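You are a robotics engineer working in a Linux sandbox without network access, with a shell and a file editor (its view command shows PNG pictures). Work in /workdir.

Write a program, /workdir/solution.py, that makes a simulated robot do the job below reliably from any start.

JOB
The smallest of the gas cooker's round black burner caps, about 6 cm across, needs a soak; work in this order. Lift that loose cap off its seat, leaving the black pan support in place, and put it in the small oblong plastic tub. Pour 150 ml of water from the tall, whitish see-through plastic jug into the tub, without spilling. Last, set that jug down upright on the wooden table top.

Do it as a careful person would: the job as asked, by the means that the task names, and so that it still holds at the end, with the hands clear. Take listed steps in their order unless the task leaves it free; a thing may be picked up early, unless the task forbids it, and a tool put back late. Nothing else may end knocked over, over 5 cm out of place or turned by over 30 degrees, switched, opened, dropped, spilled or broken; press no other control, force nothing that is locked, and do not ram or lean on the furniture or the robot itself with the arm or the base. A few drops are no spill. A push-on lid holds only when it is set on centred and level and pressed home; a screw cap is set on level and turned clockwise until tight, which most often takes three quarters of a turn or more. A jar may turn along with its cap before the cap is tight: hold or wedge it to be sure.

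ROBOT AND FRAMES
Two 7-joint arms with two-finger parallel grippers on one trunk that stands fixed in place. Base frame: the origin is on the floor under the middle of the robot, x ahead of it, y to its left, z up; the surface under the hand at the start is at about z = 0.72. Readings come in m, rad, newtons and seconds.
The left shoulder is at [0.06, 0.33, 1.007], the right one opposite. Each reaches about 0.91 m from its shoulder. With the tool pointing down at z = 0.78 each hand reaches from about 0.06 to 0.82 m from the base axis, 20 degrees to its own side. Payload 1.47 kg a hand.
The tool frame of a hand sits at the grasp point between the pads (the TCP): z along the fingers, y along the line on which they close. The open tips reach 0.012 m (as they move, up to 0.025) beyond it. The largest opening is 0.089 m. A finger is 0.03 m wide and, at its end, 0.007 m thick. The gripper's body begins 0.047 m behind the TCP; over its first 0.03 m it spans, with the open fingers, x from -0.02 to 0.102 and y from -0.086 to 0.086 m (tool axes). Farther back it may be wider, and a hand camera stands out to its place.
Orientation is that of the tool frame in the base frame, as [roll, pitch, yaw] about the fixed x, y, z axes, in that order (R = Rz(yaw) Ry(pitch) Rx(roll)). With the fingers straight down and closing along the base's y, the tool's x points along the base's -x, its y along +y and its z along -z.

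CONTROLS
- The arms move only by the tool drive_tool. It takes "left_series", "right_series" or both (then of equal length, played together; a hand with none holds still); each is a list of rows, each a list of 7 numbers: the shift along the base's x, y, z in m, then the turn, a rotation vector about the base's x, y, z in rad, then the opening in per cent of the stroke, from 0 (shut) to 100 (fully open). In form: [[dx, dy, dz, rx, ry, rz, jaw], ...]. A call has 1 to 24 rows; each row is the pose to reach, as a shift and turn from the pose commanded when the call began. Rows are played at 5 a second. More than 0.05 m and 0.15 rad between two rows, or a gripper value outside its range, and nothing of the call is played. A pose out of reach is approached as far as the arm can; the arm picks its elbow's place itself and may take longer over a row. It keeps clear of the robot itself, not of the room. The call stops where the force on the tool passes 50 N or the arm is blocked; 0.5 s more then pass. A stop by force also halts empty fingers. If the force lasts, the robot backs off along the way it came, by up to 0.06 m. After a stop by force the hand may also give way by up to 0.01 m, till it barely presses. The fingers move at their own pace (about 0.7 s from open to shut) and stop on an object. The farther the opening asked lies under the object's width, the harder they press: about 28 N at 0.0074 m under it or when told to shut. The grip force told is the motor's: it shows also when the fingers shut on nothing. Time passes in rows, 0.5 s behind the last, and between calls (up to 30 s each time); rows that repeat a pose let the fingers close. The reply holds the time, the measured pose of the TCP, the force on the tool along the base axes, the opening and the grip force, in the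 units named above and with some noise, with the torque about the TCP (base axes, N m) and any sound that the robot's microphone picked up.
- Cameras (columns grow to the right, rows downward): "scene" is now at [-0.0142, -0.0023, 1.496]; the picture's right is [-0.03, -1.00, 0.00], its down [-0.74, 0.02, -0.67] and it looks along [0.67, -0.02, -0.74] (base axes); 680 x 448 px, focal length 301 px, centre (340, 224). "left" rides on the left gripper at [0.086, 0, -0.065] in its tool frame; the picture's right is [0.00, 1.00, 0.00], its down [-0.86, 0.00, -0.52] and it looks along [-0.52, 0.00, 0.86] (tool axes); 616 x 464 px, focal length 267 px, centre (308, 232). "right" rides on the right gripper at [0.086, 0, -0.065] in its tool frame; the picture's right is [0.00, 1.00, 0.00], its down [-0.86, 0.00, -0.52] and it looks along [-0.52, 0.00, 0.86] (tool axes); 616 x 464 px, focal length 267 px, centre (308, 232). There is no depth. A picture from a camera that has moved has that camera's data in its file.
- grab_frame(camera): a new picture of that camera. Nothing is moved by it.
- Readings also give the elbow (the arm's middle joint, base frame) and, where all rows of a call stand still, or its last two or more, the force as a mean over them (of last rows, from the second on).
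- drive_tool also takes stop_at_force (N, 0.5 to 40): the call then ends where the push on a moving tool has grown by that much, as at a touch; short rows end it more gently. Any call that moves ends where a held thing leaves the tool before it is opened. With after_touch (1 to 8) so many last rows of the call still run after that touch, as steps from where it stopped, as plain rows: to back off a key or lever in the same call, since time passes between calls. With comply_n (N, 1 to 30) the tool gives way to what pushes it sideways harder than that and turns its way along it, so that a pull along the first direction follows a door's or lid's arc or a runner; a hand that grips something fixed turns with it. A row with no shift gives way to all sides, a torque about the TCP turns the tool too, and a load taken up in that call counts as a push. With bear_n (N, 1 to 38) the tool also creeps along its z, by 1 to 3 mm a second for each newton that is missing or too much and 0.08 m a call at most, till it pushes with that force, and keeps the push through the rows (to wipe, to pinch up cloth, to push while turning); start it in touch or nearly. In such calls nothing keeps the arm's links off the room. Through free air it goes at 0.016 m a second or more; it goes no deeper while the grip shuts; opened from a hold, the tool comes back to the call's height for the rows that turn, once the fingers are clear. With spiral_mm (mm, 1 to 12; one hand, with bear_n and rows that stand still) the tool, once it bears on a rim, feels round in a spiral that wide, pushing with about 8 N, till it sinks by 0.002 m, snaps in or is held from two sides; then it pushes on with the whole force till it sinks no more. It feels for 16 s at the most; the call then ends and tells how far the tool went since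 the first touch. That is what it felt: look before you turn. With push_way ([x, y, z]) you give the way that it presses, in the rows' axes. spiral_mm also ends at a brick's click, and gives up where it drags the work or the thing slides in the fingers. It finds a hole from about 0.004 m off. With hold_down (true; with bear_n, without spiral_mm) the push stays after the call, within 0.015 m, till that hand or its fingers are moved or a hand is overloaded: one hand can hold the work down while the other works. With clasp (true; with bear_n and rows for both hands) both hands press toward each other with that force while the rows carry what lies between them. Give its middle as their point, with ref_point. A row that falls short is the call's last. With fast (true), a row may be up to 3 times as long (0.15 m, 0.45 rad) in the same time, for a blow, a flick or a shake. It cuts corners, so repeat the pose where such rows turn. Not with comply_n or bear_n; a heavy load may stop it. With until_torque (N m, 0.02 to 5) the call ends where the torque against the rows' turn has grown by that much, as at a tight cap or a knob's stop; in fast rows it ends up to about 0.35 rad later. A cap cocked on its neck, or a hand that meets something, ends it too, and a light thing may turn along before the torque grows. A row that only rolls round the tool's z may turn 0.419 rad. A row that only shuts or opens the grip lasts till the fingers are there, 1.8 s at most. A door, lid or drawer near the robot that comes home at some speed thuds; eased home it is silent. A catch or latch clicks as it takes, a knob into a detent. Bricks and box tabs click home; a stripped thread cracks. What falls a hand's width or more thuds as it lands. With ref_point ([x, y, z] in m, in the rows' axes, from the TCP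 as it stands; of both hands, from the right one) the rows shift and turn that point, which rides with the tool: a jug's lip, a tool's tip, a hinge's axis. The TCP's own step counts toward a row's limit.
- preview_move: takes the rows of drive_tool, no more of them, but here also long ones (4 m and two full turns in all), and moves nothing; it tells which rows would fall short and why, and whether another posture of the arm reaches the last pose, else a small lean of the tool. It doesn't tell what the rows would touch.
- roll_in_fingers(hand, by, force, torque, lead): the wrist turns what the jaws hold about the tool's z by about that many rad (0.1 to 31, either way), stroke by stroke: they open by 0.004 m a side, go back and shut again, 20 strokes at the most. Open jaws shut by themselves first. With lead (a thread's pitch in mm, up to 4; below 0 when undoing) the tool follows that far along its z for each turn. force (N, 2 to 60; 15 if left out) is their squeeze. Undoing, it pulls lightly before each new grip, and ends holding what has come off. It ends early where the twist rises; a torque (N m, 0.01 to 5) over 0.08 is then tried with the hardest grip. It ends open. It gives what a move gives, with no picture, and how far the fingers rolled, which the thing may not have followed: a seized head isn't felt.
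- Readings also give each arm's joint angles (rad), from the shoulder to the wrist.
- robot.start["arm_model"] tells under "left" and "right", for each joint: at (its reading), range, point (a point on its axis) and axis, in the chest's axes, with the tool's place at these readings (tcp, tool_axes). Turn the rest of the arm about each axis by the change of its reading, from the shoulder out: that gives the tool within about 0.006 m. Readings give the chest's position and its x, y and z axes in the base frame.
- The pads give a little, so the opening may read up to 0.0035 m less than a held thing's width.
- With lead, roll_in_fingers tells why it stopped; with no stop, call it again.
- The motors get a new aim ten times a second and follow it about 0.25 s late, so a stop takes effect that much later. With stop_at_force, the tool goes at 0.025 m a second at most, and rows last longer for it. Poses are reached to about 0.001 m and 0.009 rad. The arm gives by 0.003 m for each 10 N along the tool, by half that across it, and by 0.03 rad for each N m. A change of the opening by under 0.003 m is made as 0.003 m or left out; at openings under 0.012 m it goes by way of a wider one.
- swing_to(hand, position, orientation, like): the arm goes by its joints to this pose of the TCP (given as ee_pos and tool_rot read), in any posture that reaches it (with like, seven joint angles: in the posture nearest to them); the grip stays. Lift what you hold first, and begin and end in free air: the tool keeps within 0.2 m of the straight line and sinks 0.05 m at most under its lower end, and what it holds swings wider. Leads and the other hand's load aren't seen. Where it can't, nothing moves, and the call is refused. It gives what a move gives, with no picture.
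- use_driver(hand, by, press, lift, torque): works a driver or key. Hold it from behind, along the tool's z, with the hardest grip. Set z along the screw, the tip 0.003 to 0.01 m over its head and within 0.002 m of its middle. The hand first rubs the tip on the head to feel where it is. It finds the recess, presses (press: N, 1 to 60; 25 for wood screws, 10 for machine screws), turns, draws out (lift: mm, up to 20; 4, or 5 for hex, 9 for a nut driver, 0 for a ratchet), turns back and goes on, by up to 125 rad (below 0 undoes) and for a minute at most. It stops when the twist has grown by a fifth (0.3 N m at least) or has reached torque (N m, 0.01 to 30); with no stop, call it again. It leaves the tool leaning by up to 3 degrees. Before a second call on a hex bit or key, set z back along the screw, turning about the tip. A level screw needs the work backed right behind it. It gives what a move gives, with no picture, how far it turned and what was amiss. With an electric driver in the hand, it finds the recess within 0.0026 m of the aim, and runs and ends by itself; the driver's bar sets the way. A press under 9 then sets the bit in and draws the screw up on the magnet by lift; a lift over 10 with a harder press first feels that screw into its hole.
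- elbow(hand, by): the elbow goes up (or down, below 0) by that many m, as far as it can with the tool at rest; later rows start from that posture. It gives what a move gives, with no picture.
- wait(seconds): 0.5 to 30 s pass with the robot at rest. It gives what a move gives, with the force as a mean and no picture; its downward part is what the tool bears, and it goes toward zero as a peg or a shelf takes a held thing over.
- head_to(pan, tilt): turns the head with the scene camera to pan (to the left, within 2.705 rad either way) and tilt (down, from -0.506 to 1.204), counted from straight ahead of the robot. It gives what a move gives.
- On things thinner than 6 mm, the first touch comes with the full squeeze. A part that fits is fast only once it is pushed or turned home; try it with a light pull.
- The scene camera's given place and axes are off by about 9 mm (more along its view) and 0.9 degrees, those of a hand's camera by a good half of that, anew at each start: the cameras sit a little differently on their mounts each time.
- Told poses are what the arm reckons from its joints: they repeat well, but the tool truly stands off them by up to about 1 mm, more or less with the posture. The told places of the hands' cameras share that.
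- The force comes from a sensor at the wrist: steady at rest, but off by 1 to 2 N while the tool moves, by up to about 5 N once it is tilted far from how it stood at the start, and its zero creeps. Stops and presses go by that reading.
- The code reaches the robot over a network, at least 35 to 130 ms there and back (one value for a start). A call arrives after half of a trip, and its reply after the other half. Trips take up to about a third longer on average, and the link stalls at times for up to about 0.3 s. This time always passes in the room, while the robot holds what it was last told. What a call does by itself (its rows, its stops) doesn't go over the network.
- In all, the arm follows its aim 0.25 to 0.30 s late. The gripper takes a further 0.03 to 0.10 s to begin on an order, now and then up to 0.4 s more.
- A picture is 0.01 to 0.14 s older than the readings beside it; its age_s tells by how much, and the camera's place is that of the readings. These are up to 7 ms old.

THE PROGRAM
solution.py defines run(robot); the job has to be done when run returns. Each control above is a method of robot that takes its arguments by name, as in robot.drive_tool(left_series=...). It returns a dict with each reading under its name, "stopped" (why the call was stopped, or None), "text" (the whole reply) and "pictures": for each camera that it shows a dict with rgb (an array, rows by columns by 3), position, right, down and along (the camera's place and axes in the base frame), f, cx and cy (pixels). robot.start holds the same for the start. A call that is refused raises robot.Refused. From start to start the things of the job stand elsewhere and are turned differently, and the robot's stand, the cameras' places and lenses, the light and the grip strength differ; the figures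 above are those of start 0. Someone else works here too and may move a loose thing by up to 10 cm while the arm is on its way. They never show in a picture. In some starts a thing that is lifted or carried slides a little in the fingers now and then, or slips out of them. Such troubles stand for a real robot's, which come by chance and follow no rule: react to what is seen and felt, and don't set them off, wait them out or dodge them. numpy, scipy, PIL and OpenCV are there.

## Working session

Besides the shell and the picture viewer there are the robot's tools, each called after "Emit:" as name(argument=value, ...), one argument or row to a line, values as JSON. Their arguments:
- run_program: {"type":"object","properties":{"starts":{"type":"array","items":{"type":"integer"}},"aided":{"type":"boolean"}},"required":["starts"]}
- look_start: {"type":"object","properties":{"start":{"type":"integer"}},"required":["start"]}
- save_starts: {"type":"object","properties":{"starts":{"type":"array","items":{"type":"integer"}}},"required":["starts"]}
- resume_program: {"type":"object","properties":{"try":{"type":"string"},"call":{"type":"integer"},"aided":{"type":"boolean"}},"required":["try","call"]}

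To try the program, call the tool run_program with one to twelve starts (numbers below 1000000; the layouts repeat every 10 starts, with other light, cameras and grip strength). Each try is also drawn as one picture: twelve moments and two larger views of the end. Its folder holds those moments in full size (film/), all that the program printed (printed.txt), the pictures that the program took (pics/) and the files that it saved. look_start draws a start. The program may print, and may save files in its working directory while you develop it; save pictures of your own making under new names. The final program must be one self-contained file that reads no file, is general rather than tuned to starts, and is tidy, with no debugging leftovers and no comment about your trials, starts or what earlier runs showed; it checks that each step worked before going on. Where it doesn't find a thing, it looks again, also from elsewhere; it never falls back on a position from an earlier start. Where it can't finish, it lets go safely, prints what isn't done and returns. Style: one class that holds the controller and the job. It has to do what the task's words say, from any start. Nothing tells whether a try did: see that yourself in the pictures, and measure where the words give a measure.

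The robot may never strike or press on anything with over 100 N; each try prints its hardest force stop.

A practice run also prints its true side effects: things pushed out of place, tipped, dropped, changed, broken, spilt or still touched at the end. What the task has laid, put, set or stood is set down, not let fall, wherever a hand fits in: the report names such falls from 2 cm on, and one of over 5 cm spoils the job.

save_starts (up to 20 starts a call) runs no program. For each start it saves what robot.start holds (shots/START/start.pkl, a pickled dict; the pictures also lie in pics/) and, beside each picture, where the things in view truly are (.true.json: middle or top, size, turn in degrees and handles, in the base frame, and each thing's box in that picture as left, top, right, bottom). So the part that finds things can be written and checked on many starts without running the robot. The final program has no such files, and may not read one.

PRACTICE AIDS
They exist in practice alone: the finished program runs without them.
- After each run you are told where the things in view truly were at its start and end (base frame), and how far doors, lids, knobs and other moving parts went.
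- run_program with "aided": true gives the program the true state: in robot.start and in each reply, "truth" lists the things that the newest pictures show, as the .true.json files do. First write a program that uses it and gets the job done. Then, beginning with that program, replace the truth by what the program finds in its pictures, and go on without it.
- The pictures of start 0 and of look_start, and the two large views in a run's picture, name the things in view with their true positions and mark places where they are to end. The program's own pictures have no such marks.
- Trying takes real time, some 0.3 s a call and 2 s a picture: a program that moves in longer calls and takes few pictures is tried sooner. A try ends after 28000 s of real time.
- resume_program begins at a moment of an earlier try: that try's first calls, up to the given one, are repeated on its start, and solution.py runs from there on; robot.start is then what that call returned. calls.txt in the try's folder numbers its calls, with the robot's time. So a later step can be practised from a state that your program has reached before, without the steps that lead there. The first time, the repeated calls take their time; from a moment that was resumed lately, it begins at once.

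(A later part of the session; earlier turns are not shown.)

Emit:
run_program(
  starts=[60,61,62,63,64,66,67,69],
  aided=true,
)

```text
start 60: the program ran to its end; ended at 968 s after 725 calls; force stops 0; side effects: food tub was pushed out of place; jug is still touched; picture: runs/020_start60/film.png
truly, at the start (base frame, m): small burner cap middle [0.701, -0.112, 0.83], turned 180.0 degrees; clear plastic tub middle [0.382, 0.004, 0.741], turned 163.0 degrees; plastic jug middle [0.62, 0.027, 0.937], turned -4.0 degrees; front right ring knob middle [0.567, -0.16, 0.767], turned to 0.0 degrees (shut 0.0, open 160.0); back right ring knob middle [0.567, -0.05, 0.767], turned to 0.0 degrees (shut 0.0, open 160.0); back left ring knob middle [0.567, 0.085, 0.767], turned to 0.0 degrees (shut 0.0, open 160.0); front left ring knob middle [0.567, 0.195, 0.767], turned to 0.0 degrees (shut 0.0, open 160.0)
truly, at the end (base frame, m): small burner cap middle [0.705, -0.098, 0.841], turned 85.0 degrees; clear plastic tub middle [0.323, 0.008, 0.741], turned -179.0 degrees; plastic jug middle [0.459, 0.499, 0.976], turned 8.0 degrees; pan support middle [0.841, -0.106, 0.828], turned 180.0 degrees; front right ring knob middle [0.567, -0.16, 0.767], turned to 0.0 degrees (shut 0.0, open 160.0); back right ring knob middle [0.567, -0.05, 0.767], turned to 0.0 degrees (shut 0.0, open 160.0); aluminium pot middle [0.96, -0.133, 0.92], turned 180.0 degrees; back left ring knob middle [0.567, 0.085, 0.767], turned to 0.0 degrees (shut 0.0, open 160.0); large burner cap middle [0.708, 0.151, 0.83], turned 180.0 degrees; wooden spatula middle [0.913, 0.067, 0.946], turned 64.0 degrees; pan support middle [0.841, 0.155, 0.828], turned 180.0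 degrees; front left ring knob middle [0.567, 0.195, 0.767], turned to 0.0 degrees (shut 0.0, open 160.0); milk jug middle [0.565, 0.635, 0.77], turned -80.0 degrees; black cooking pot middle [0.973, 0.141, 0.91], turned 180.0 degrees; groundnut paste middle [1.026, 0.1, 0.873]; bowl of boiled managu middle [0.655, 0.45, 0.76], turned 180.0 degrees
truly, parts that move: front right ring knob turns from 0 (shut) to 160 (open) degrees: 0 at the start, 0 to 0 on the way, 0 at the end; back right ring knob turns from 0 (shut) to 160 (open) degrees: 0 at the start, 0 to 0 on the way, 0 at the end; back left ring knob turns from 0 (shut) to 160 (open) degrees: 0 at the start, 0 to 0 on the way, 0 at the end; front left ring knob turns from 0 (shut) to 160 (open) degrees: 0 at the start, 0 to 0 on the way, 0 at the end; right table drawer slides from 0 (shut) to 320 (open) mm: -0 at the start, -0 to -0 on the way, -0 at the end
[  48.1] END dropped way [-0.006 -0.006  0.008] tub 0.272 tilt 7
[  75.7] STOPPED 57 drive_tool stopped in row 8 (right hand): the held thing left the tool; the commanded pose is now the measured one [0.5, -0.8, 0.5
[ 123.3] < take_jug  END volume 365.2650356778797 opening 0.0157
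[ 135.1] END dropped rim [-0.282  0.132 -0.1  ] tub -0.032 tilt 2
[ 179.7] END dropped seat [0.004 0.016 0.015] tub 0.318 tilt 27
Trouble in regain: the fingers find no room round the cap
Trouble in regain: the fingers find no room round the cap
Trouble in regain: the fingers find no room round the cap
Trouble in regain: the fingers find no room round the cap
Trouble in regain: the fingers find no room round the cap
Trouble in regain: the fingers find no room round the cap
[ 968.2] END cycle 4 False None
[ 968.2] END real 1375 s cpu 72 mem 226

start 61: the program ran to its end; ended at 215 s after 151 calls; force stops 0; side effects: burner cap front right is still touched; jug is still touched; picture: runs/020_start61/film.png
truly, at the start (base frame, m): small burner cap middle [0.701, -0.062, 0.83], turned 180.0 degrees; clear plastic tub middle [0.285, 0.04, 0.741], turned -142.0 degrees; plastic jug middle [0.62, 0.077, 0.937], turned -4.0 degrees; front left ring knob middle [0.567, 0.245, 0.767], turned to 0.0 degrees (shut 0.0, open 160.0); back left ring knob middle [0.567, 0.135, 0.767], turned to 0.0 degrees (shut 0.0, open 160.0); large burner cap middle [0.708, 0.201, 0.83], turned 180.0 degrees; back right ring knob middle [0.567, 0.0, 0.767], turned to 0.0 degrees (shut 0.0, open 160.0); front right ring knob middle [0.567, -0.11, 0.767], turned to 0.0 degrees (shut 0.0, open 160.0)
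truly, at the end (base frame, m): small burner cap middle [0.37, 0.041, 0.776], turned 150.0 degrees; clear plastic tub middle [0.254, 0.077, 0.741], turned -125.0 degrees; plastic jug middle [0.458, 0.501, 0.977], turned 12.0 degrees; back right ring knob middle [0.567, 0.0, 0.767], turned to 0.0 degrees (shut 0.0, open 160.0); back left ring knob middle [0.567, 0.135, 0.767], turned to 0.0 degrees (shut 0.0, open 160.0); front left ring knob middle [0.567, 0.245, 0.767], turned to 0.0 degrees (shut 0.0, open 160.0); large burner cap middle [0.708, 0.201, 0.83], turned 180.0 degrees; milk jug middle [0.565, 0.685, 0.77], turned -80.0 degrees; bowl of boiled managu middle [0.655, 0.5, 0.76], turned 180.0 degrees; right table drawer middle [0.434, 0.53, 0.616], slid to -0.0 (shut 0.0, open 0.32)
truly, parts that move: front left ring knob turns from 0 (shut) to 160 (open) degrees: 0 at the start, 0 to 0 on the way, 0 at the end; back left ring knob turns from 0 (shut) to 160 (open) degrees: 0 at the start, 0 to 0 on the way, 0 at the end; back right ring knob turns from 0 (shut) to 160 (open) degrees: 0 at the start, 0 to 0 on the way, 0 at the end; front right ring knob turns from 0 (shut) to 160 (open) degrees: 0 at the start, 0 to 0 on the way, 0 at the end; right table drawer slides from 0 (shut) to 320 (open) mm: -0 at the start, -0 to -0 on the way, -0 at the end
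[  47.0] END dropped seat [-0.003 -0.003  0.008] tub 0.242 tilt 5
[  74.4] < take_jug  END volume 359.1488277268094 opening 0.0156
[ 109.3] END dropped way [-0.02   0.003  0.015] tub 0.227 tilt 24
[ 152.8] END dropped rim [-0.394 -0.04  -0.1  ] tub 0.028 tilt 0
[ 187.6] END dropped front [-0.332  0.104 -0.099] tub 0.012 tilt 180
[ 215.3] END real 343 s cpu 9 mem 156

start 62: the program ran to its end; ended at 285 s after 187 calls; force stops 0; side effects: burner cap front right is still touched; picture: runs/020_start62/film.png
truly, at the start (base frame, m): small burner cap middle [0.701, -0.012, 0.83], turned 180.0 degrees; clear plastic tub middle [0.447, 0.44, 0.741], turned -34.0 degrees; plastic jug middle [0.62, 0.127, 0.937], turned -4.0 degrees; work table top [0.711, 0.69, 0.72], turned 180.0 degrees; back right ring knob middle [0.567, 0.05, 0.767], turned to 0.0 degrees (shut 0.0, open 160.0); front right ring knob middle [0.567, -0.06, 0.767], turned to 0.0 degrees (shut 0.0, open 160.0); back left ring knob middle [0.567, 0.185, 0.767], turned to 0.0 degrees (shut 0.0, open 160.0); front left ring knob middle [0.567, 0.295, 0.767], turned to 0.0 degrees (shut 0.0, open 160.0); bowl of boiled managu middle [0.655, 0.55, 0.76], turned 180.0 degrees; milk jug middle [0.565, 0.735, 0.77], turned -80.0 degrees; large burner cap middle [0.708, 0.251, 0.83], turned 180.0 degrees
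truly, at the end (base frame, m): small burner cap middle [0.34, 0.397, 0.776], turned 158.0 degrees; clear plastic tub middle [0.475, 0.45, 0.741], turned -34.0 degrees; plastic jug middle [0.62, 0.127, 0.937], turned -4.0 degrees; front left ring knob middle [0.567, 0.295, 0.767], turned to 0.0 degrees (shut 0.0, open 160.0); right table drawer middle [0.434, 0.58, 0.616], slid to -0.0 (shut 0.0, open 0.32); back left ring knob middle [0.567, 0.185, 0.767], turned to 0.0 degrees (shut 0.0, open 160.0); bowl of boiled managu middle [0.655, 0.55, 0.76], turned 180.0 degrees; oven mitt middle [0.655, -0.577, 0.954]; large burner cap middle [0.708, 0.251, 0.83], turned 180.0 degrees; back right ring knob middle [0.567, 0.05, 0.767], turned to 0.0 degrees (shut 0.0, open 160.0); milk jug middle [0.565, 0.735, 0.77], turned -80.0 degrees; front right ring knob middle [0.567, -0.06, 0.767], turned to 0.0 degrees (shut 0.0, open 160.0)
truly, parts that move: back right ring knob turns from 0 (shut) to 160 (open) degrees: 0 at the start, 0 to 0 on the way, 0 at the end; front right ring knob turns from 0 (shut) to 160 (open) degrees: 0 at the start, 0 to 0 on the way, 0 at the end; back left ring knob turns from 0 (shut) to 160 (open) degrees: 0 at the start, 0 to 0 on the way, 0 at the end; front left ring knob turns from 0 (shut) to 160 (open) degrees: 0 at the start, 0 to 0 on the way, 0 at the end; right table drawer slides from 0 (shut) to 320 (open) mm: -0 at the start, -0 to -0 on the way, -0 at the end
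[  48.5] END dropped front [-0.171 -0.011 -0.101] tub 0.270 tilt 180
[  97.6] < take_jug  END volume 335.7033639143731 opening 0.0155
[ 119.0] STOPPED 82 drive_tool stopped in row 6 (right hand): the held thing left the tool; the commanded pose is now the measured one [0.0, 0.0, -4.9
[ 148.8] STOPPED 100 drive_tool stopped in row 7 (right hand): the held thing left the tool; the commanded pose is now the measured one [-0.1, 0.1, -4
Trouble in regain: the right arm was stopped: stopped in row 7 (right hand): the held thing left the tool; the commanded pose is now the measured one
[ 191.2] END dropped front [-0.317  0.004 -0.101] tub 0.315 tilt 0
[ 221.9] END set-down weight 496.4 volume 335.7
[ 258.2] END dropped rim [-0.362  0.41  -0.101] tub 0.006 tilt 0
[ 285.2] END real 419 s cpu 10 mem 174

start 63: the program ran to its end; ended at 157 s after 117 calls; force stops 4, the hardest at 89 N; side effects: burner cap front right is still touched; jug is still touched; picture: runs/020_start63/film.png
truly, at the start (base frame, m): small burner cap middle [0.701, -0.062, 0.83], turned 180.0 degrees; clear plastic tub middle [0.366, 0.089, 0.741], turned -56.0 degrees; plastic jug middle [0.62, 0.077, 0.937], turned -4.0 degrees; oven mitt middle [0.655, -0.627, 0.954]; front left ring knob middle [0.567, 0.245, 0.767], turned to 0.0 degrees (shut 0.0, open 160.0); back left ring knob middle [0.567, 0.135, 0.767], turned to 0.0 degrees (shut 0.0, open 160.0); purple basin middle [0.724, -0.803, 0.993], turned 180.0 degrees
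truly, at the end (base frame, m): small burner cap middle [0.137, -0.107, 0.074], turned -168.0 degrees; clear plastic tub middle [0.366, 0.089, 0.741], turned -56.0 degrees; plastic jug middle [0.458, 0.5, 0.977], turned 11.0 degrees; pan support middle [0.841, -0.056, 0.828], turned 180.0 degrees; front right ring knob middle [0.567, -0.11, 0.767], turned to 0.0 degrees (shut 0.0, open 160.0); back right ring knob middle [0.567, 0.0, 0.767], turned to 0.0 degrees (shut 0.0, open 160.0); back left ring knob middle [0.567, 0.135, 0.767], turned to 0.0 degrees (shut 0.0, open 160.0); large burner cap middle [0.708, 0.201, 0.83], turned 180.0 degrees; aluminium pot middle [0.96, -0.083, 0.92], turned 180.0 degrees; pan support middle [0.841, 0.205, 0.828], turned 180.0 degrees; wooden spatula middle [0.913, 0.117, 0.946], turned 64.0 degrees; front left ring knob middle [0.567, 0.245, 0.767], turned to 0.0 degrees (shut 0.0, open 160.0); black cooking pot middle [0.973, 0.191, 0.91], turned 180.0 degrees; milk jug middle [0.565, 0.685, 0.77], turned -80.0 degrees; groundnut paste middle [1.026, 0.15, 0.873]; bowl of boiled managu middle [0.655, 0.5, 0.76], turned 180.0 degrees
truly, parts that move: front left ring knob turns from 0 (shut) to 160 (open) degrees: 0 at the start, 0 to 0 on the way, 0 at the end; back left ring knob turns from 0 (shut) to 160 (open) degrees: 0 at the start, 0 to 0 on the way, 0 at the end; right table drawer slides from 0 (shut) to 320 (open) mm: -0 at the start, -0 to -0 on the way, -0 at the end; front right ring knob turns from 0 (shut) to 160 (open) degrees: 0 at the start, 0 to 0 on the way, 0 at the end; back right ring knob turns from 0 (shut) to 160 (open) degrees: 0 at the start, 0 to 0 on the way, 0 at the end
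[  49.3] END dropped way [-0.509 -0.004 -0.08 ] tub 0.143 tilt 97
[  82.2] < take_jug  END volume 361.1875637104994 opening 0.0156
Trouble in regain: the hand camera does not show the cap
Trouble in regain: the hand camera does not show the cap
[ 149.2] STOPPED 114 drive_tool stopped in row 7 (right hand): the force on the tool passed its limit at 55 N (the readings are from after the stop); 
Trouble in regain: the right arm was stopped: stopped in row 7 (right hand): the force on the tool passed its limit at 55 N (the readings are from after the stop); the commanded pose is now the measured one
[ 151.2] STOPPED 115 drive_tool stopped in row 7 (right hand): the force on the tool passed its limit at 53 N (the readings are from after the stop); 
[ 153.3] STOPPED 116 drive_tool stopped in row 7 (right hand): the force on the tool passed its limit at 56 N (the readings are from after the stop); 
[ 155.6] STOPPED 117 drive_tool stopped in row 3 (right hand): the force on the tool passed its limit at 89 N (the readings are from after the stop); 
[ 156.7] END real 295 s cpu 11 mem 152

start 64: the program ran to its end; ended at 1802 s after 1152 calls; force stops 0; side effects: jug is still touched; small burner cap was let fall 4 cm into its place; picture: runs/020_start64/film.png
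truly, at the start (base frame, m): small burner cap middle [0.701, -0.062, 0.83], turned 180.0 degrees; clear plastic tub middle [0.468, 0.169, 0.741], turned 161.0 degrees; plastic jug middle [0.62, 0.077, 0.937], turned -4.0 degrees; oven mitt middle [0.656, -0.627, 0.954]; front left ring knob middle [0.567, 0.245, 0.767], turned to 0.0 degrees (shut 0.0, open 160.0); back left ring knob middle [0.567, 0.135, 0.767], turned to 0.0 degrees (shut 0.0, open 160.0); large burner cap middle [0.708, 0.201, 0.83], turned -180.0 degrees; purple basin middle [0.724, -0.803, 0.993], turned -180.0 degrees; back right ring knob middle [0.567, 0.0, 0.767], turned to 0.0 degrees (shut 0.0, open 160.0)
truly, at the end (base frame, m): small burner cap middle [0.461, 0.16, 0.729], turned 27.0 degrees; clear plastic tub middle [0.468, 0.2, 0.741], turned 161.0 degrees; plastic jug middle [0.457, 0.502, 0.975], turned 11.0 degrees; back left ring knob middle [0.567, 0.135, 0.767], turned to 0.0 degrees (shut 0.0, open 160.0); front left ring knob middle [0.567, 0.245, 0.767], turned to -0.0 degrees (shut 0.0, open 160.0); back right ring knob middle [0.567, 0.0, 0.767], turned to 0.0 degrees (shut 0.0, open 160.0); front right ring knob middle [0.567, -0.11, 0.767], turned to 0.0 degrees (shut 0.0, open 160.0); pan support middle [0.841, 0.206, 0.828], turned 180.0 degrees; milk jug middle [0.565, 0.685, 0.77], turned -80.0 degrees; bowl of boiled managu middle [0.655, 0.5, 0.76], turned 180.0 degrees; right table drawer middle [0.434, 0.53, 0.616], slid to -0.0 (shut 0.0, open 0.32); pan support middle [0.841, -0.055, 0.828], turned -180.0 degrees
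truly, parts that move: front left ring knob turns from 0 (shut) to 160 (open) degrees: 0 at the start, 0 to 0 on the way, -0 at the end; back left ring knob turns from 0 (shut) to 160 (open) degrees: 0 at the start, 0 to 0 on the way, 0 at the end; back right ring knob turns from 0 (shut) to 160 (open) degrees: 0 at the start, 0 to 0 on the way, 0 at the end; right table drawer slides from 0 (shut) to 320 (open) mm: -0 at the start, -0 to -0 on the way, -0 at the end; front right ring knob turns from 0 (shut) to 160 (open) degrees: 0 at the start, 0 to 0 on the way, 0 at the end
[  47.3] END dropped way [-0.001  0.001  0.004] tub 0.229 tilt 0
[  77.5] STOPPED 57 drive_tool stopped in row 8 (right hand): the held thing left the tool; the commanded pose is now the measured one [0.4, -0.7, 0.9
[ 115.7] STOPPED 79 drive_tool stopped in row 6 (right hand): the held thing left the tool; the commanded pose is now the measured one [0.2, -0.8, 0.7
[ 162.8] < take_jug  END volume 394.82670744138636 opening 0.0157
[ 175.8] END dropped tub [-0.232  0.199 -0.097] tub -0.053 tilt 180
Trouble in regain: the fingers find no room round the cap
Trouble in regain: the fingers find no room round the cap
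Trouble in regain: the fingers find no room round the cap
Trouble in regain: the fingers find no room round the cap
Trouble in regain: the fingers find no room round the cap
Trouble in regain: the fingers find no room round the cap
[1801.5] END cycle 4 False None
[1801.5] END real 2122 s cpu 61 mem 207

start 66: the program ran to its end; ended at 1322 s after 858 calls; force stops 0; side effects: burner cap front right is still touched; jug is still touched; picture: runs/020_start66/film.png
truly, at the start (base frame, m): small burner cap middle [0.751, -0.062, 0.83], turned 180.0 degrees; clear plastic tub middle [0.494, 0.083, 0.741], turned 45.0 degrees; plastic jug middle [0.67, 0.077, 0.937], turned -4.0 degrees; front left ring knob middle [0.617, 0.245, 0.767], turned to 0.0 degrees (shut 0.0, open 160.0); front right ring knob middle [0.617, -0.11, 0.767], turned to 0.0 degrees (shut 0.0, open 160.0); back left ring knob middle [0.617, 0.135, 0.767], turned to 0.0 degrees (shut 0.0, open 160.0); back right ring knob middle [0.617, 0.0, 0.767], turned to 0.0 degrees (shut 0.0, open 160.0)
truly, at the end (base frame, m): small burner cap middle [0.513, 0.077, 0.776], turned 122.0 degrees; clear plastic tub middle [0.512, 0.1, 0.741], turned 41.0 degrees; plastic jug middle [0.458, 0.5, 0.976], turned 12.0 degrees; back left ring knob middle [0.617, 0.135, 0.767], turned to 0.0 degrees (shut 0.0, open 160.0); back right ring knob middle [0.617, 0.0, 0.767], turned to 0.0 degrees (shut 0.0, open 160.0); front left ring knob middle [0.617, 0.245, 0.767], turned to 0.0 degrees (shut 0.0, open 160.0); front right ring knob middle [0.617, -0.11, 0.767], turned to 0.0 degrees (shut 0.0, open 160.0); large burner cap middle [0.758, 0.201, 0.83], turned 180.0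 degrees; pan support middle [0.891, 0.205, 0.828], turned 180.0 degrees; pan support middle [0.891, -0.056, 0.828], turned 180.0 degrees; milk jug middle [0.615, 0.685, 0.77], turned -80.0 degrees; bowl of boiled managu middle [0.705, 0.5, 0.76], turned 180.0 degrees; right table drawer middle [0.484, 0.53, 0.616], slid to -0.0 (shut 0.0, open 0.32)
truly, parts that move: front left ring knob turns from 0 (shut) to 160 (open) degrees: 0 at the start, 0 to 0 on the way, 0 at the end; front right ring knob turns from 0 (shut) to 160 (open) degrees: 0 at the start, 0 to 0 on the way, 0 at the end; back left ring knob turns from 0 (shut) to 160 (open) degrees: 0 at the start, 0 to 0 on the way, 0 at the end; back right ring knob turns from 0 (shut) to 160 (open) degrees: 0 at the start, 0 to 0 on the way, 0 at the end; right table drawer slides from 0 (shut) to 320 (open) mm: -0 at the start, -0 to -0 on the way, -0 at the end
[  46.3] END dropped front [-0.16   0.007 -0.101] tub 0.074 tilt 180
[  72.4] < take_jug  END volume 318.3741080530071 opening 0.0155
[ 133.0] END dropped way [-0.059  0.038 -0.015] tub 0.123 tilt 0
[ 186.6] END dropped rim [-0.393  0.164 -0.101] tub 0.025 tilt 0
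[ 221.0] END dropped tub [-0.245  0.118 -0.097] tub -0.054 tilt 0
Trouble in regain: the fingers find no room round the cap
Trouble in regain: the fingers find no room round the cap
Trouble in regain: the fingers find no room round the cap
Trouble in regain: the fingers find no room round the cap
[1322.5] END real 1600 s cpu 46 mem 194

start 67: the program ran to its end; ended at 513 s after 322 calls; force stops 0; side effects: burner cap front right is still touched; jug is still touched; picture: runs/020_start67/film.png
truly, at the start (base frame, m): small burner cap middle [0.701, -0.112, 0.83], turned 180.0 degrees; clear plastic tub middle [0.477, 0.024, 0.741], turned -122.0 degrees; plastic jug middle [0.62, 0.027, 0.937], turned -4.0 degrees; front left ring knob middle [0.567, 0.195, 0.767], turned to 0.0 degrees (shut 0.0, open 160.0); oven mitt middle [0.655, -0.677, 0.954]; back left ring knob middle [0.567, 0.085, 0.767], turned to 0.0 degrees (shut 0.0, open 160.0); large burner cap middle [0.708, 0.151, 0.83], turned 180.0 degrees; back right ring knob middle [0.567, -0.05, 0.767], turned to 0.0 degrees (shut 0.0, open 160.0)
truly, at the end (base frame, m): small burner cap middle [0.42, -0.093, 0.778], turned -32.0 degrees; clear plastic tub middle [0.476, 0.016, 0.741], turned -119.0 degrees; plastic jug middle [0.458, 0.501, 0.977], turned 11.0 degrees; back right ring knob middle [0.567, -0.05, 0.767], turned to 0.0 degrees (shut 0.0, open 160.0); back left ring knob middle [0.567, 0.085, 0.767], turned to 0.0 degrees (shut 0.0, open 160.0); front left ring knob middle [0.567, 0.195, 0.767], turned to 0.0 degrees (shut 0.0, open 160.0); milk jug middle [0.565, 0.635, 0.77], turned -80.0 degrees; large burner cap middle [0.708, 0.151, 0.83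], turned 180.0 degrees; bowl of boiled managu middle [0.655, 0.45, 0.76], turned 180.0 degrees; pan support middle [0.841, -0.106, 0.828], turned 180.0 degrees; right table drawer middle [0.434, 0.48, 0.616], slid to -0.0 (shut 0.0, open 0.32); salt dish middle [0.685, 0.63, 0.743], turned 180.0 degrees
truly, parts that move: front left ring knob turns from 0 (shut) to 160 (open) degrees: 0 at the start, 0 to 0 on the way, 0 at the end; back left ring knob turns from 0 (shut) to 160 (open) degrees: 0 at the start, 0 to 0 on the way, 0 at the end; back right ring knob turns from 0 (shut) to 160 (open) degrees: 0 at the start, 0 to 0 on the way, 0 at the end; right table drawer slides from 0 (shut) to 320 (open) mm: -0 at the start, -0 to -0 on the way, -0 at the end; front right ring knob turns from 0 (shut) to 160 (open) degrees: 0 at the start, 0 to 0 on the way, 0 at the end
[  48.5] END dropped way [-0.002 -0.001  0.007] tub 0.173 tilt 5
[  83.0] END dropped front [-0.165  0.001 -0.101] tub 0.034 tilt 0
[ 110.0] < take_jug  END volume 390.7492354740061 opening 0.0156
[ 174.0] END dropped tub [-0.266  0.17  -0.097] tub -0.034 tilt 0
Trouble in regain: the fingers met something beside the cap
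[ 423.9] END dropped seat [-0.035 -0.054 -0.014] tub 0.175 tilt 0
[ 513.2] END real 699 s cpu 19 mem 161

start 69: the program ran to its end; ended at 1807 s after 1189 calls; force stops 0; side effects: jug is still touched; small burner cap was let fall 5 cm into its place; picture: runs/020_start69/film.png
truly, at the start (base frame, m): small burner cap middle [0.701, -0.112, 0.83], turned 180.0 degrees; clear plastic tub middle [0.493, 0.039, 0.741], turned 177.0 degrees; plastic jug middle [0.62, 0.027, 0.937], turned -4.0 degrees; front left ring knob middle [0.567, 0.195, 0.767], turned to 0.0 degrees (shut 0.0, open 160.0); back left ring knob middle [0.567, 0.085, 0.767], turned to 0.0 degrees (shut 0.0, open 160.0)
truly, at the end (base frame, m): small burner cap middle [0.478, 0.076, 0.729], turned -52.0 degrees; clear plastic tub middle [0.491, 0.054, 0.741], turned 178.0 degrees; plastic jug middle [0.458, 0.5, 0.977], turned 12.0 degrees; front left ring knob middle [0.567, 0.195, 0.767], turned to 0.0 degrees (shut 0.0, open 160.0); back right ring knob middle [0.567, -0.05, 0.767], turned to 0.0 degrees (shut 0.0, open 160.0); large burner cap middle [0.708, 0.151, 0.83], turned -180.0 degrees; front right ring knob middle [0.567, -0.16, 0.767], turned to 0.0 degrees (shut 0.0, open 160.0); milk jug middle [0.565, 0.635, 0.77], turned -80.0 degrees; pan support middle [0.841, 0.156, 0.828], turned 180.0 degrees; bowl of boiled managu middle [0.655, 0.45, 0.76], turned 180.0 degrees; pan support middle [0.841, -0.105, 0.828], turned -180.0 degrees; right table drawer middle [0.434, 0.48, 0.616], slid to -0.0 (shut 0.0, open 0.32); salt dish middle [0.685, 0.63, 0.743], turned 180.0 degrees
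truly, parts that move: front left ring knob turns from 0 (shut) to 160 (open) degrees: 0 at the start, 0 to 0 on the way, 0 at the end; back left ring knob turns from 0 (shut) to 160 (open) degrees: 0 at the start, 0 to 0 on the way, -0 at the end; right table drawer slides from 0 (shut) to 320 (open) mm: -0 at the start, -0 to -0 on the way, -0 at the end; front right ring knob turns from 0 (shut) to 160 (open) degrees: 0 at the start, 0 to 0 on the way, 0 at the end; back right ring knob turns from 0 (shut) to 160 (open) degrees: 0 at the start, 0 to 0 on the way, 0 at the end
[  49.5] END dropped way [-0.079  0.019  0.015] tub 0.075 tilt 19
[  80.8] < take_jug  END volume 342.83893985728855 opening 0.0155
[ 137.9] END dropped seat [ 0.054 -0.04  -0.016] tub 0.211 tilt 0
[ 255.4] END dropped tub [-0.209  0.187 -0.098] tub -0.047 tilt 0
Trouble in regain: the fingers find no room round the cap
Trouble in regain: the fingers find no room round the cap
Trouble in regain: the fingers find no room round the cap
Trouble in regain: the fingers find no room round the cap
Trouble in regain: the fingers find no room round the cap
Trouble in regain: the fingers find no room round the cap
[1806.7] END cycle 3 False None
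[1806.7] END real 2179 s cpu 66 mem 218
```

```bash
cd /workdir && cat > dev/ev.sh <<'EOF'
#!/bin/bash
# ev.sh run from to
awk -v a=$2 -v b=$3 '{t=$0; sub(/^\[ */,"",t); sub(/\].*/,"",t); if (t+0>=a && t+0<=b) print}' runs/$1/dev.txt | grep -E "dropped|STOPPED|touch|> feel|< refine_cap|< slide_cap|< close_on|^\[[ 0-9.]*\] ! (close|slide|hover|refine|approach)|< find_tub|sight cap" | sed -E 's/y-?0.0 t-?0.0//; s/ tub \[[0-9. ]*tool/ tool/; s/drive_tool stopped in//; s/L\[.*//' | cut -c1-175
EOF
chmod +x dev/ev.sh; dev/ev.sh 020_start60 134 225; echo; dev/ev.sh 020_start61 150 215; echo; dev/ev.sh 020_start63 49 160
```

```text
[ 135.1] END dropped rim [-0.282  0.132 -0.1  ] tub -0.032 tilt 2
[ 146.1] < find_tub False (0.3237 0.0017 0.7194 y-178.5 t0.0) cap [0.419 0.019 0.725] y-64.0 t0 tub [0.323 0.008 0.741] y-179.0 t0 jug [0.458 0.5   0.977] y9.0 t9
[ 154.8] < refine_cap  (0.4180 0.0194 0.7214 ) cap [0.419 0.019 0.725] y-64.0 t0 tool [ 0.4144 -0.0305  0.8295]
[ 156.7] < refine_cap  (0.4169 0.0192 0.7222 ) cap [0.419 0.019 0.725] y-64.0 t0 tool [0.4178 0.0196 0.7848]
[ 158.0] > feel call 113 right (0.4169 0.0192 0.7274 y0.0 t-180.0)
[ 158.0] touch 114  row 18 (right hand): th [0.6, -0.9, -5.0] [0.6, 0.0, 0.5]
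[ 166.5] < close_on_cap  (0.4169 0.0192 0.7222 ) cap [0.419 0.02  0.777] y-63.0 t1 tool [0.4162 0.0196 0.7919]
[ 179.7] END dropped seat [0.004 0.016 0.015] tub 0.318 tilt 27
[ 187.1] < find_tub True (0.3237 0.0017 0.7194 y-178.5 t0.0) cap [ 0.705 -0.097  0.841] y80.0 t27 tub [0.323 0.008 0.741] y-179.0 t0 jug [0.458 0.5   0.977] y9.0 t9
[ 193.1] < refine_cap  (0.7052 -0.0983 0.8378 ) cap [ 0.705 -0.097  0.841] y80.0 t27 tool [ 0.6865 -0.1531  0.9355]
[ 195.2] < refine_cap  (0.7049 -0.0984 0.8376 ) cap [ 0.705 -0.097  0.841] y80.0 t27 tool [ 0.7044 -0.0977  0.9162]
[ 198.2] > feel call 139 right (0.7049 -0.0984 0.8528 y135.0 t-180.0)
[ 198.2] touch 140  row 12 (right hand): th [0.6, -0.7, -5.0] [0.4, -0.5, 0.4]
[ 204.3] < slide_cap  (0.7015 -0.1127 0.8060 ) cap [ 0.705 -0.097  0.841] y80.0 t27 tool [ 0.7018 -0.1134  0.917 ]
[ 205.4] < refine_cap  (0.7051 -0.0984 0.8371 ) cap [ 0.705 -0.097  0.841] y80.0 t27 tool [ 0.7016 -0.1119  0.8862]
[ 206.8] < refine_cap  (0.7053 -0.0991 0.8376 ) cap [ 0.705 -0.097  0.841] y80.0 t27 tool [ 0.7043 -0.0987  0.915 ]
[ 209.9] > feel call 148 right (0.7053 -0.0991 0.8528 y135.0 t-180.0)
[ 209.9] touch 149  row 12 (right hand): th [0.5, -0.7, -5.0] [0.4, -0.7, 0.4]
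[ 215.8] < slide_cap  (0.7015 -0.1127 0.8060 ) cap [ 0.705 -0.098  0.841] y81.0 t26 tool [ 0.701  -0.1126  0.9151]
[ 217.6] < refine_cap  (0.7055 -0.0989 0.8366 ) cap [ 0.705 -0.098  0.841] y81.0 t26 tool [ 0.7018 -0.1125  0.8849]
[ 219.7] < refine_cap  (0.7056 -0.0995 0.8378 ) cap [ 0.705 -0.098  0.841] y81.0 t26 tool [ 0.7056 -0.0991  0.9148]
[ 222.7] > feel call 157 right (0.7056 -0.0995 0.8531 y135.0 t-180.0)
[ 222.7] touch 158  row 12 (right hand): th [0.4, -0.8, -5.0] [0.0, -0.5, 1.3]

[ 152.8] END dropped rim [-0.394 -0.04  -0.1  ] tub 0.028 tilt 0
[ 159.3] < find_tub True (0.2872 0.0294 0.7193 y38.4 t0.0) cap [ 0.308 -0.102  0.725] y-169.0 t0 tub [0.285 0.04  0.741] y-142.0 t0 jug [0.458 0.501 0.977] y12.0 t8
[ 164.7] < refine_cap  (0.3092 -0.1012 0.7197 ) cap [ 0.308 -0.102  0.725] y-169.0 t0 tool [ 0.2996 -0.1553  0.8289]
[ 168.5] < refine_cap  (0.3083 -0.1005 0.7215 ) cap [ 0.308 -0.102  0.725] y-169.0 t0 tool [ 0.309  -0.1008  0.7856]
[ 169.7] > feel call 121 right (0.3083 -0.1005 0.7273 y-90.0 t-180.0)
[ 169.7] touch 122  row 17 (right hand): th [1.2, -0.2, -2.2] [-0.1, -0.3, 1.8]
[ 178.2] < close_on_cap  (0.3083 -0.1005 0.7215 ) cap [ 0.309 -0.102  0.776] y-169.0 t0 tool [ 0.3089 -0.101   0.7915]
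[ 187.6] END dropped front [-0.332  0.104 -0.099] tub 0.012 tilt 180
[ 193.2] < find_tub False (0.2571 0.0617 0.7190 y51.2 t0.0) cap [0.37  0.042 0.725] y150.0 t180 tub [0.255 0.072 0.741] y-129.0 t0 jug [0.458 0.501 0.977] y12.0 t8
[ 201.6] < refine_cap  (0.3672 0.0433 0.7215 ) cap [0.37  0.042 0.725] y150.0 t180 tool [ 0.3699 -0.0146  0.8283]
[ 205.3] < refine_cap  (0.3704 0.0423 0.7193 ) cap [0.37  0.042 0.725] y150.0 t180 tool [0.3668 0.0434 0.7849]
[ 206.6] > feel call 147 right (0.3704 0.0423 0.7270 y-180.0 t-180.0)
[ 206.6] touch 148  row 17 (right hand): th [1.2, -0.1, -2.0] [0.4, 0.2, 0.3]

[  49.3] END dropped way [-0.509 -0.004 -0.08 ] tub 0.143 tilt 97
[  55.3] < find_tub True (0.3673 0.0866 0.7208 y123.8 t-0.0) cap [ 0.192 -0.066  0.746] y174.0 t97 tub [0.366 0.089 0.741] y-56.0 t0 jug [0.62  0.077 0.937] y-4.0 t0
[  62.2] < refine_cap  (0.6177 0.0031 0.8193 ) cap [ 0.192 -0.066  0.746] y173.0 t98 tool [ 0.6858 -0.1021  0.936 ]
[  73.6] > feel call 55 left (0.5379 0.0924 0.9856 y85.4 t-90.0)
[  89.6] ! refine_cap RuntimeError('the hand camera does not show the cap') 
[  96.8] < find_tub True (0.3673 0.0866 0.7208 y123.8 t-0.0) cap [ 0.192 -0.066  0.746] y172.0 t100 tub [0.366 0.089 0.741] y-56.0 t0 jug [0.458 0.5   0.977] y11.0 t9
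[ 103.6] < refine_cap  (0.6413 0.0085 0.8387 ) cap [ 0.192 -0.066  0.746] y171.0 t100 tool [ 0.685  -0.1022  0.9349]
[ 106.1] < refine_cap  (0.6341 0.0458 0.8346 ) cap [ 0.192 -0.066  0.746] y171.0 t101 tool [0.6412 0.0088 0.9194]
[ 107.8] < refine_cap  (0.6242 0.0806 0.8152 ) cap [ 0.192 -0.067  0.746] y171.0 t101 tool [0.6343 0.045  0.9098]
[ 109.5] < refine_cap  (0.6434 0.0858 0.8228 ) cap [ 0.192 -0.066  0.746] y171.0 t101 tool [0.6243 0.0805 0.8862]
[ 111.1] < refine_cap  (0.6169 0.1256 0.8314 ) cap [ 0.192 -0.066  0.746] y171.0 t101 tool [0.6432 0.0861 0.8866]
[ 112.8] < refine_cap  (0.6090 0.1630 0.8319 ) cap [ 0.192 -0.067  0.746] y171.0 t101 tool [0.6169 0.1255 0.9041]
[ 114.3] < refine_cap  (0.6204 0.1990 0.8303 ) cap [ 0.192 -0.067  0.746] y170.0 t101 tool [0.609  0.163  0.9045]
[ 116.0] < refine_cap  (0.6103 0.2248 0.8273 ) cap [ 0.192 -0.067  0.746] y170.0 t101 tool [0.6201 0.1998 0.902 ]
[ 117.5] < refine_cap  (0.6056 0.2525 0.8179 ) cap [ 0.192 -0.067  0.746] y170.0 t101 tool [0.6104 0.2247 0.8954]
[ 119.1] ! refine_cap RuntimeError('the hand camera does not show the cap') 
[ 128.5] < find_tub True (0.3673 0.0866 0.7208 y123.8 t-0.0) cap [ 0.191 -0.067  0.745] y168.0 t103 tub [0.366 0.089 0.741] y-56.0 t0 jug [0.458 0.5   0.977] y11.0 t9
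[ 135.3] < refine_cap  (0.6968 -0.0537 0.7942 ) cap [ 0.191 -0.067  0.745] y167.0 t105 tool [ 0.6857 -0.1023  0.9369]
[ 137.5] < refine_cap  (0.7009 -0.0736 0.8135 ) cap [ 0.191 -0.067  0.745] y167.0 t106 tool [ 0.6962 -0.053   0.885 ]
[ 139.1] < refine_cap  (0.6994 -0.0626 0.8075 ) cap [ 0.191 -0.067  0.745] y167.0 t106 tool [ 0.7011 -0.0741  0.8863]
[ 140.6] < refine_cap  (0.6997 -0.0662 0.8063 ) cap [ 0.191 -0.067  0.745] y167.0 t106 tool [ 0.6992 -0.0627  0.8857]
[ 142.2] > feel call 110 right (0.6997 -0.0662 0.8202 y135.0 t-180.0)
[ 149.2] STOPPED 114  row 7 (right hand): the force on the tool passed its limit at 55 N (the readings are from after the stop); the commanded pose is now the measured one [-1
[ 151.2] ! close_on_cap RuntimeError('the right arm was stopped: stopped in row 7 (right hand): the force on the tool passed its limit at 55 N (the readings are from after the
[ 151.2] STOPPED 115  row 7 (right hand): the force on the tool passed its limit at 53 N (the readings are from after the stop); the commanded pose is now the measured one [-0
[ 153.3] STOPPED 116  row 7 (right hand): the force on the tool passed its limit at 56 N (the readings are from after the stop); the commanded pose is now the measured one [-0
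[ 155.6] STOPPED 117  row 3 (right hand): the force on the tool passed its limit at 89 N (the readings are from after the stop); the commanded pose is now the measured one [-0
```

```bash
cd /workdir && dev/ev.sh 020_start64 175 230; echo; dev/ev.sh 020_start69 255 300; echo;  dev/ev.sh 020_start62 258 290
```

```text
[ 175.8] END dropped tub [-0.232  0.199 -0.097] tub -0.053 tilt 180
[ 188.1] < find_tub True (0.4709 0.1672 0.7204 y161.8 t0.0) cap [0.469 0.136 0.729] y29.0 t180 tub [0.468 0.169 0.741] y161.0 t0 jug [0.457 0.5   0.975] y10.0 t9
[ 198.0] < refine_cap  (0.4686 0.1364 0.7222 ) cap [0.469 0.136 0.729] y29.0 t180 tool [0.4607 0.0955 0.8299]
[ 199.9] < refine_cap  (0.4686 0.1359 0.7225 ) cap [0.469 0.136 0.729] y29.0 t180 tool [0.4676 0.1361 0.8313]
[ 203.0] > feel call 136 right (0.4686 0.1359 0.7377 y0.0 t-180.0)
[ 206.0] touch 138  row 9 (right hand): the [0.1, -0.8, -4.7] [0.2, 0.2, 0.7]
[ 211.6] < slide_cap  (0.4636 0.1409 0.7204 ) cap [0.466 0.14  0.729] y28.0 t180 tool [0.4645 0.1405 0.8285]
[ 212.7] < refine_cap  (0.4655 0.1404 0.7224 ) cap [0.466 0.14  0.729] y28.0 t180 tool [0.4636 0.1416 0.8314]
[ 215.7] > feel call 144 right (0.4655 0.1404 0.7376 y0.0 t-180.0)
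[ 218.9] touch 146  row 9 (right hand): the [0.2, -0.9, -4.6] [-0.1, 0.5, 0.8]
[ 224.3] < slide_cap  (0.4605 0.1404 0.7204 ) cap [0.461 0.141 0.729] y28.0 t180 tool [0.4611 0.1395 0.8291]
[ 225.3] < refine_cap  (0.4608 0.1406 0.7225 ) cap [0.461 0.141 0.729] y28.0 t180 tool [0.4608 0.141  0.8312]
[ 228.5] > feel call 152 right (0.4608 0.1406 0.7378 y0.0 t-180.0)

[ 255.4] END dropped tub [-0.209  0.187 -0.098] tub -0.047 tilt 0
[ 266.4] < find_tub True (0.4908 0.0338 0.7196 y-2.3 t0.0) cap [0.492 0.075 0.729] y-49.0 t0 tub [0.49  0.04  0.741] y178.0 t0 jug [0.458 0.499 0.978] y12.0 t8
[ 275.5] < refine_cap  (0.4904 0.0749 0.7257 ) cap [0.492 0.075 0.729] y-49.0 t0 tool [0.4797 0.0299 0.8284]
[ 277.4] < refine_cap  (0.4912 0.0752 0.7245 ) cap [0.492 0.075 0.729] y-49.0 t0 tool [0.4904 0.0746 0.8311]
[ 280.4] > feel call 178 right (0.4912 0.0752 0.7397 y0.0 t-180.0)
[ 283.4] touch 180  row 8 (right hand): the [0.0, 0.3, -5.1] [0.1, -0.3, 1.1]
[ 289.2] < slide_cap  (0.4762 0.0702 0.7196 ) cap [0.477 0.07  0.729] y-49.0 t0 tool [0.476  0.0698 0.8283]
[ 290.2] < refine_cap  (0.4764 0.0704 0.7250 ) cap [0.477 0.07  0.729] y-49.0 t0 tool [0.4763 0.0711 0.8308]
[ 293.2] > feel call 186 right (0.4764 0.0704 0.7403 y0.0 t-180.0)
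[ 296.2] touch 188  row 8 (right hand): the [0.0, 0.3, -5.0] [0.0, 0.1, 0.2]

[ 258.2] END dropped rim [-0.362  0.41  -0.101] tub 0.006 tilt 0
[ 264.3] < find_tub False (0.4765 0.4475 0.7197 y146.3 t-0.0) cap [0.34  0.397 0.725] y158.0 t0 tub [0.475 0.45  0.741] y-34.0 t0 jug [0.62  0.127 0.937] y-4.0 t0
[ 273.4] < refine_cap  (0.3400 0.3966 0.7205 ) cap [0.34  0.397 0.725] y158.0 t0 tool [ 0.3597 -0.3602  1.0302]
[ 275.3] < refine_cap  (0.3405 0.3971 0.7214 ) cap [0.34  0.397 0.725] y158.0 t0 tool [ 0.3596 -0.3602  1.0302]
[ 276.7] > feel call 183 left (0.3405 0.3971 0.7277 y-180.0 t-180.0)
[ 276.7] touch 184  row 17 (left hand): the [-0.1, 0.6, 2.2] [-0.3, 0.0, -0.1]
[ 285.2] < close_on_cap  (0.3405 0.3971 0.7214 ) cap [0.34  0.397 0.776] y158.0 t0 tool [ 0.3597 -0.3602  1.0302]
```

```bash
cd /workdir && cat dev/t_ref.py; dev/ev.sh 020_start67 174 424 | grep -E "slide_cap|close_on|dropped|!" | cut -c1-130; dev/ev.sh 020_start69 137 255 | grep -E "slide_cap|close_on|dropped|!" | cut -c1-130;  dev/ev.sh 020_start67 424 520 | grep -E "slide_cap|close_on|dropped|!" | cut -c1-130
```

```text
import sys; sys.path.insert(0,'/workdir/dev')
from show import *
import glob,time
BUR={0:(0.701,-0.112),7:(0.701,-0.112),9:(0.701,-0.112),2:(0.701,-0.012),6:(0.751,-0.062)}
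for f in sorted(sum([glob.glob(f'/workdir/runs/{r}_*/log.pkl') for r in sys.argv[1:]],[])):
    L=load(f); st=int(f.split('start')[1].split('/')[0]); b=BUR.get(st%10,(0.701,-0.062))
    for n,name,pk in L['snaps']:
        if name!='refine_cap': continue
        vs=[v for v in L['views'] if v['id'].split('_')[0]==str(n) and v['camera']!='scene']
        if not vs: continue
        v=getview(L,vs[0]['id']); t=v['truth'].get('small burner cap')
        d=pickle.loads(pk); s=CapSoaker.__new__(CapSoaker); s.__dict__.update(d)
        if apart(s.cap,pose(t['centre']))>.13: continue
        v['clear']=np.zeros_like(v['clear']); v['clear'][4:-4,4:-4]=1; h=v['camera']; tool=toolof(v['state'],h)
        for part in finger_boxes(min(v['state'][h+'_opening'],STROKE),FINGER_WITH_LINKS)+[box([0,.03],[-.09,.09],[-.047])]: paint(v,v['clear'],moved(tool,part),0)
        t0=time.time()
        try: s.refine_cap(v,0.11 if v['pose'][2,3]-s.cap[2,3]>.15 else .05); r=((s.cap[:3,3]+[0,0,.0055]-t['centre'])*1000).round(1)
        except RuntimeError as e: r='FAIL'
        if t['tilt']!=0 or t['centre'][2]!=.83 or isinstance(r,str) or abs(r).max()>3: print(f[14:25],v['id'],(np.array(t['centre'])-[*b,.825]).round(3),t['tilt'],r,np.round(getattr(s,'_m',0),2),'%.1fs'%(time.time()-t0))
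[ 174.0] END dropped tub [-0.266  0.17  -0.097] tub -0.034 tilt 0
[ 208.0] < slide_cap  (0.4356 0.0466 0.7205 ) cap [0.435 0.048 0.729] y95.0 t0 tool [0.4355 0.0465 0.8281]
[ 221.1] < slide_cap  (0.4357 0.0475 0.7205 ) cap [0.436 0.049 0.729] y95.0 t0 tool [0.4364 0.0471 0.8304]
[ 233.8] < slide_cap  (0.4412 0.0432 0.7205 ) cap [0.441 0.045 0.729] y95.0 t0 tool [0.4419 0.0429 0.8287]
[ 246.2] < slide_cap  (0.4413 0.0446 0.7205 ) cap [0.441 0.045 0.729] y95.0 t0 tool [0.4411 0.0444 0.8293]
[ 258.6] < slide_cap  (0.4420 0.0440 0.7205 ) cap [0.441 0.044 0.729] y95.0 t0 tool [0.4419 0.0445 0.8302]
[ 271.0] < slide_cap  (0.4416 0.0436 0.7205 ) cap [0.441 0.045 0.729] y95.0 t0 tool [0.4422 0.0434 0.8302]
[ 283.8] < slide_cap  (0.4472 0.0394 0.7205 ) cap [0.447 0.042 0.729] y95.0 t0 tool [0.4472 0.0396 0.8293]
[ 292.1] ! close_on_cap RuntimeError('the fingers met something beside the cap') 
[ 323.4] < slide_cap  (0.4529 0.0317 0.7207 ) cap [0.455 0.034 0.729] y95.0 t0 tool [0.4534 0.0313 0.8295]
[ 336.2] < slide_cap  (0.4549 0.0287 0.7207 ) cap [0.454 0.031 0.729] y95.0 t0 tool [0.4549 0.0285 0.8301]
[ 348.6] < slide_cap  (0.4542 0.0298 0.7207 ) cap [0.455 0.031 0.729] y95.0 t0 tool [0.4537 0.0303 0.8301]
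[ 360.9] < slide_cap  (0.4551 0.0309 0.7207 ) cap [0.455 0.031 0.729] y95.0 t0 tool [0.4555 0.0303 0.8307]
[ 373.4] < slide_cap  (0.4550 0.0306 0.7207 ) cap [0.455 0.031 0.729] y95.0 t0 tool [0.4548 0.031  0.8306]
[ 385.6] < slide_cap  (0.4557 0.0305 0.7207 ) cap [0.455 0.031 0.729] y95.0 t0 tool [0.4558 0.0306 0.8296]
[ 398.4] < slide_cap  (0.4604 0.0258 0.7207 ) cap [0.461 0.026 0.729] y95.0 t0 tool [0.4602 0.0254 0.8299]
[ 412.0] < close_on_cap  (0.4610 0.0256 0.7252 ) cap [0.461 0.026 0.778] y95.0 t1 tool [0.4613 0.0257 0.7931]
[ 423.9] END dropped seat [-0.035 -0.054 -0.014] tub 0.175 tilt 0
[ 137.9] END dropped seat [ 0.054 -0.04  -0.016] tub 0.211 tilt 0
[ 165.4] < slide_cap  (0.7179 -0.1842 0.8060 ) cap [ 0.718 -0.183  0.811] y126.0 t0 tool [ 0.7257 -0.1838  0.8818]
[ 176.9] < slide_cap  (0.6982 -0.1827 0.8060 ) cap [ 0.696 -0.181  0.811] y126.0 t0 tool [ 0.7252 -0.1829  0.8818]
[ 190.1] < slide_cap  (0.6546 -0.1681 0.8060 ) cap [ 0.652 -0.165  0.811] y126.0 t0 tool [ 0.6368 -0.147   0.8833]
[ 202.9] < slide_cap  (0.6303 -0.1249 0.8060 ) cap [ 0.63  -0.126  0.811] y126.0 t0 tool [ 0.6425 -0.1485  0.8832]
[ 216.2] < slide_cap  (0.6369 -0.0758 0.8060 ) cap [ 0.637 -0.079  0.811] y127.0 t0 tool [ 0.6369 -0.0487  0.8837]
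[ 227.6] < slide_cap  (0.6516 -0.0574 0.8060 ) cap [ 0.651 -0.058  0.811] y127.0 t0 tool [ 0.6518 -0.0568  0.8829]
[ 247.0] < close_on_cap  (0.6497 -0.0586 0.8055 ) cap [ 0.421 -0.094  0.777] y40.0 t0 tool [ 0.4211 -0.0936  0.7932]
[ 454.6] < slide_cap  (0.6332 -0.1425 0.8060 ) cap [ 0.627 -0.137  0.811] y55.0 t0 tool [ 0.6362 -0.1481  0.8848]
[ 465.9] < slide_cap  (0.6304 -0.1267 0.8060 ) cap [ 0.627 -0.12   0.811] y55.0 t0 tool [ 0.6428 -0.1478  0.8829]
[ 481.3] < slide_cap  (0.6393 -0.0715 0.8060 ) cap [ 0.64  -0.071  0.811] y55.0 t0 tool [ 0.6419 -0.0505  0.8841]
[ 492.9] < slide_cap  (0.6510 -0.0579 0.8060 ) cap [ 0.65  -0.058  0.811] y55.0 t0 tool [ 0.6514 -0.0575  0.8837]
[ 513.2] < close_on_cap  (0.6491 -0.0586 0.8046 ) cap [ 0.42  -0.093  0.778] y-32.0 t0 tool [ 0.4207 -0.0927  0.7935]
```

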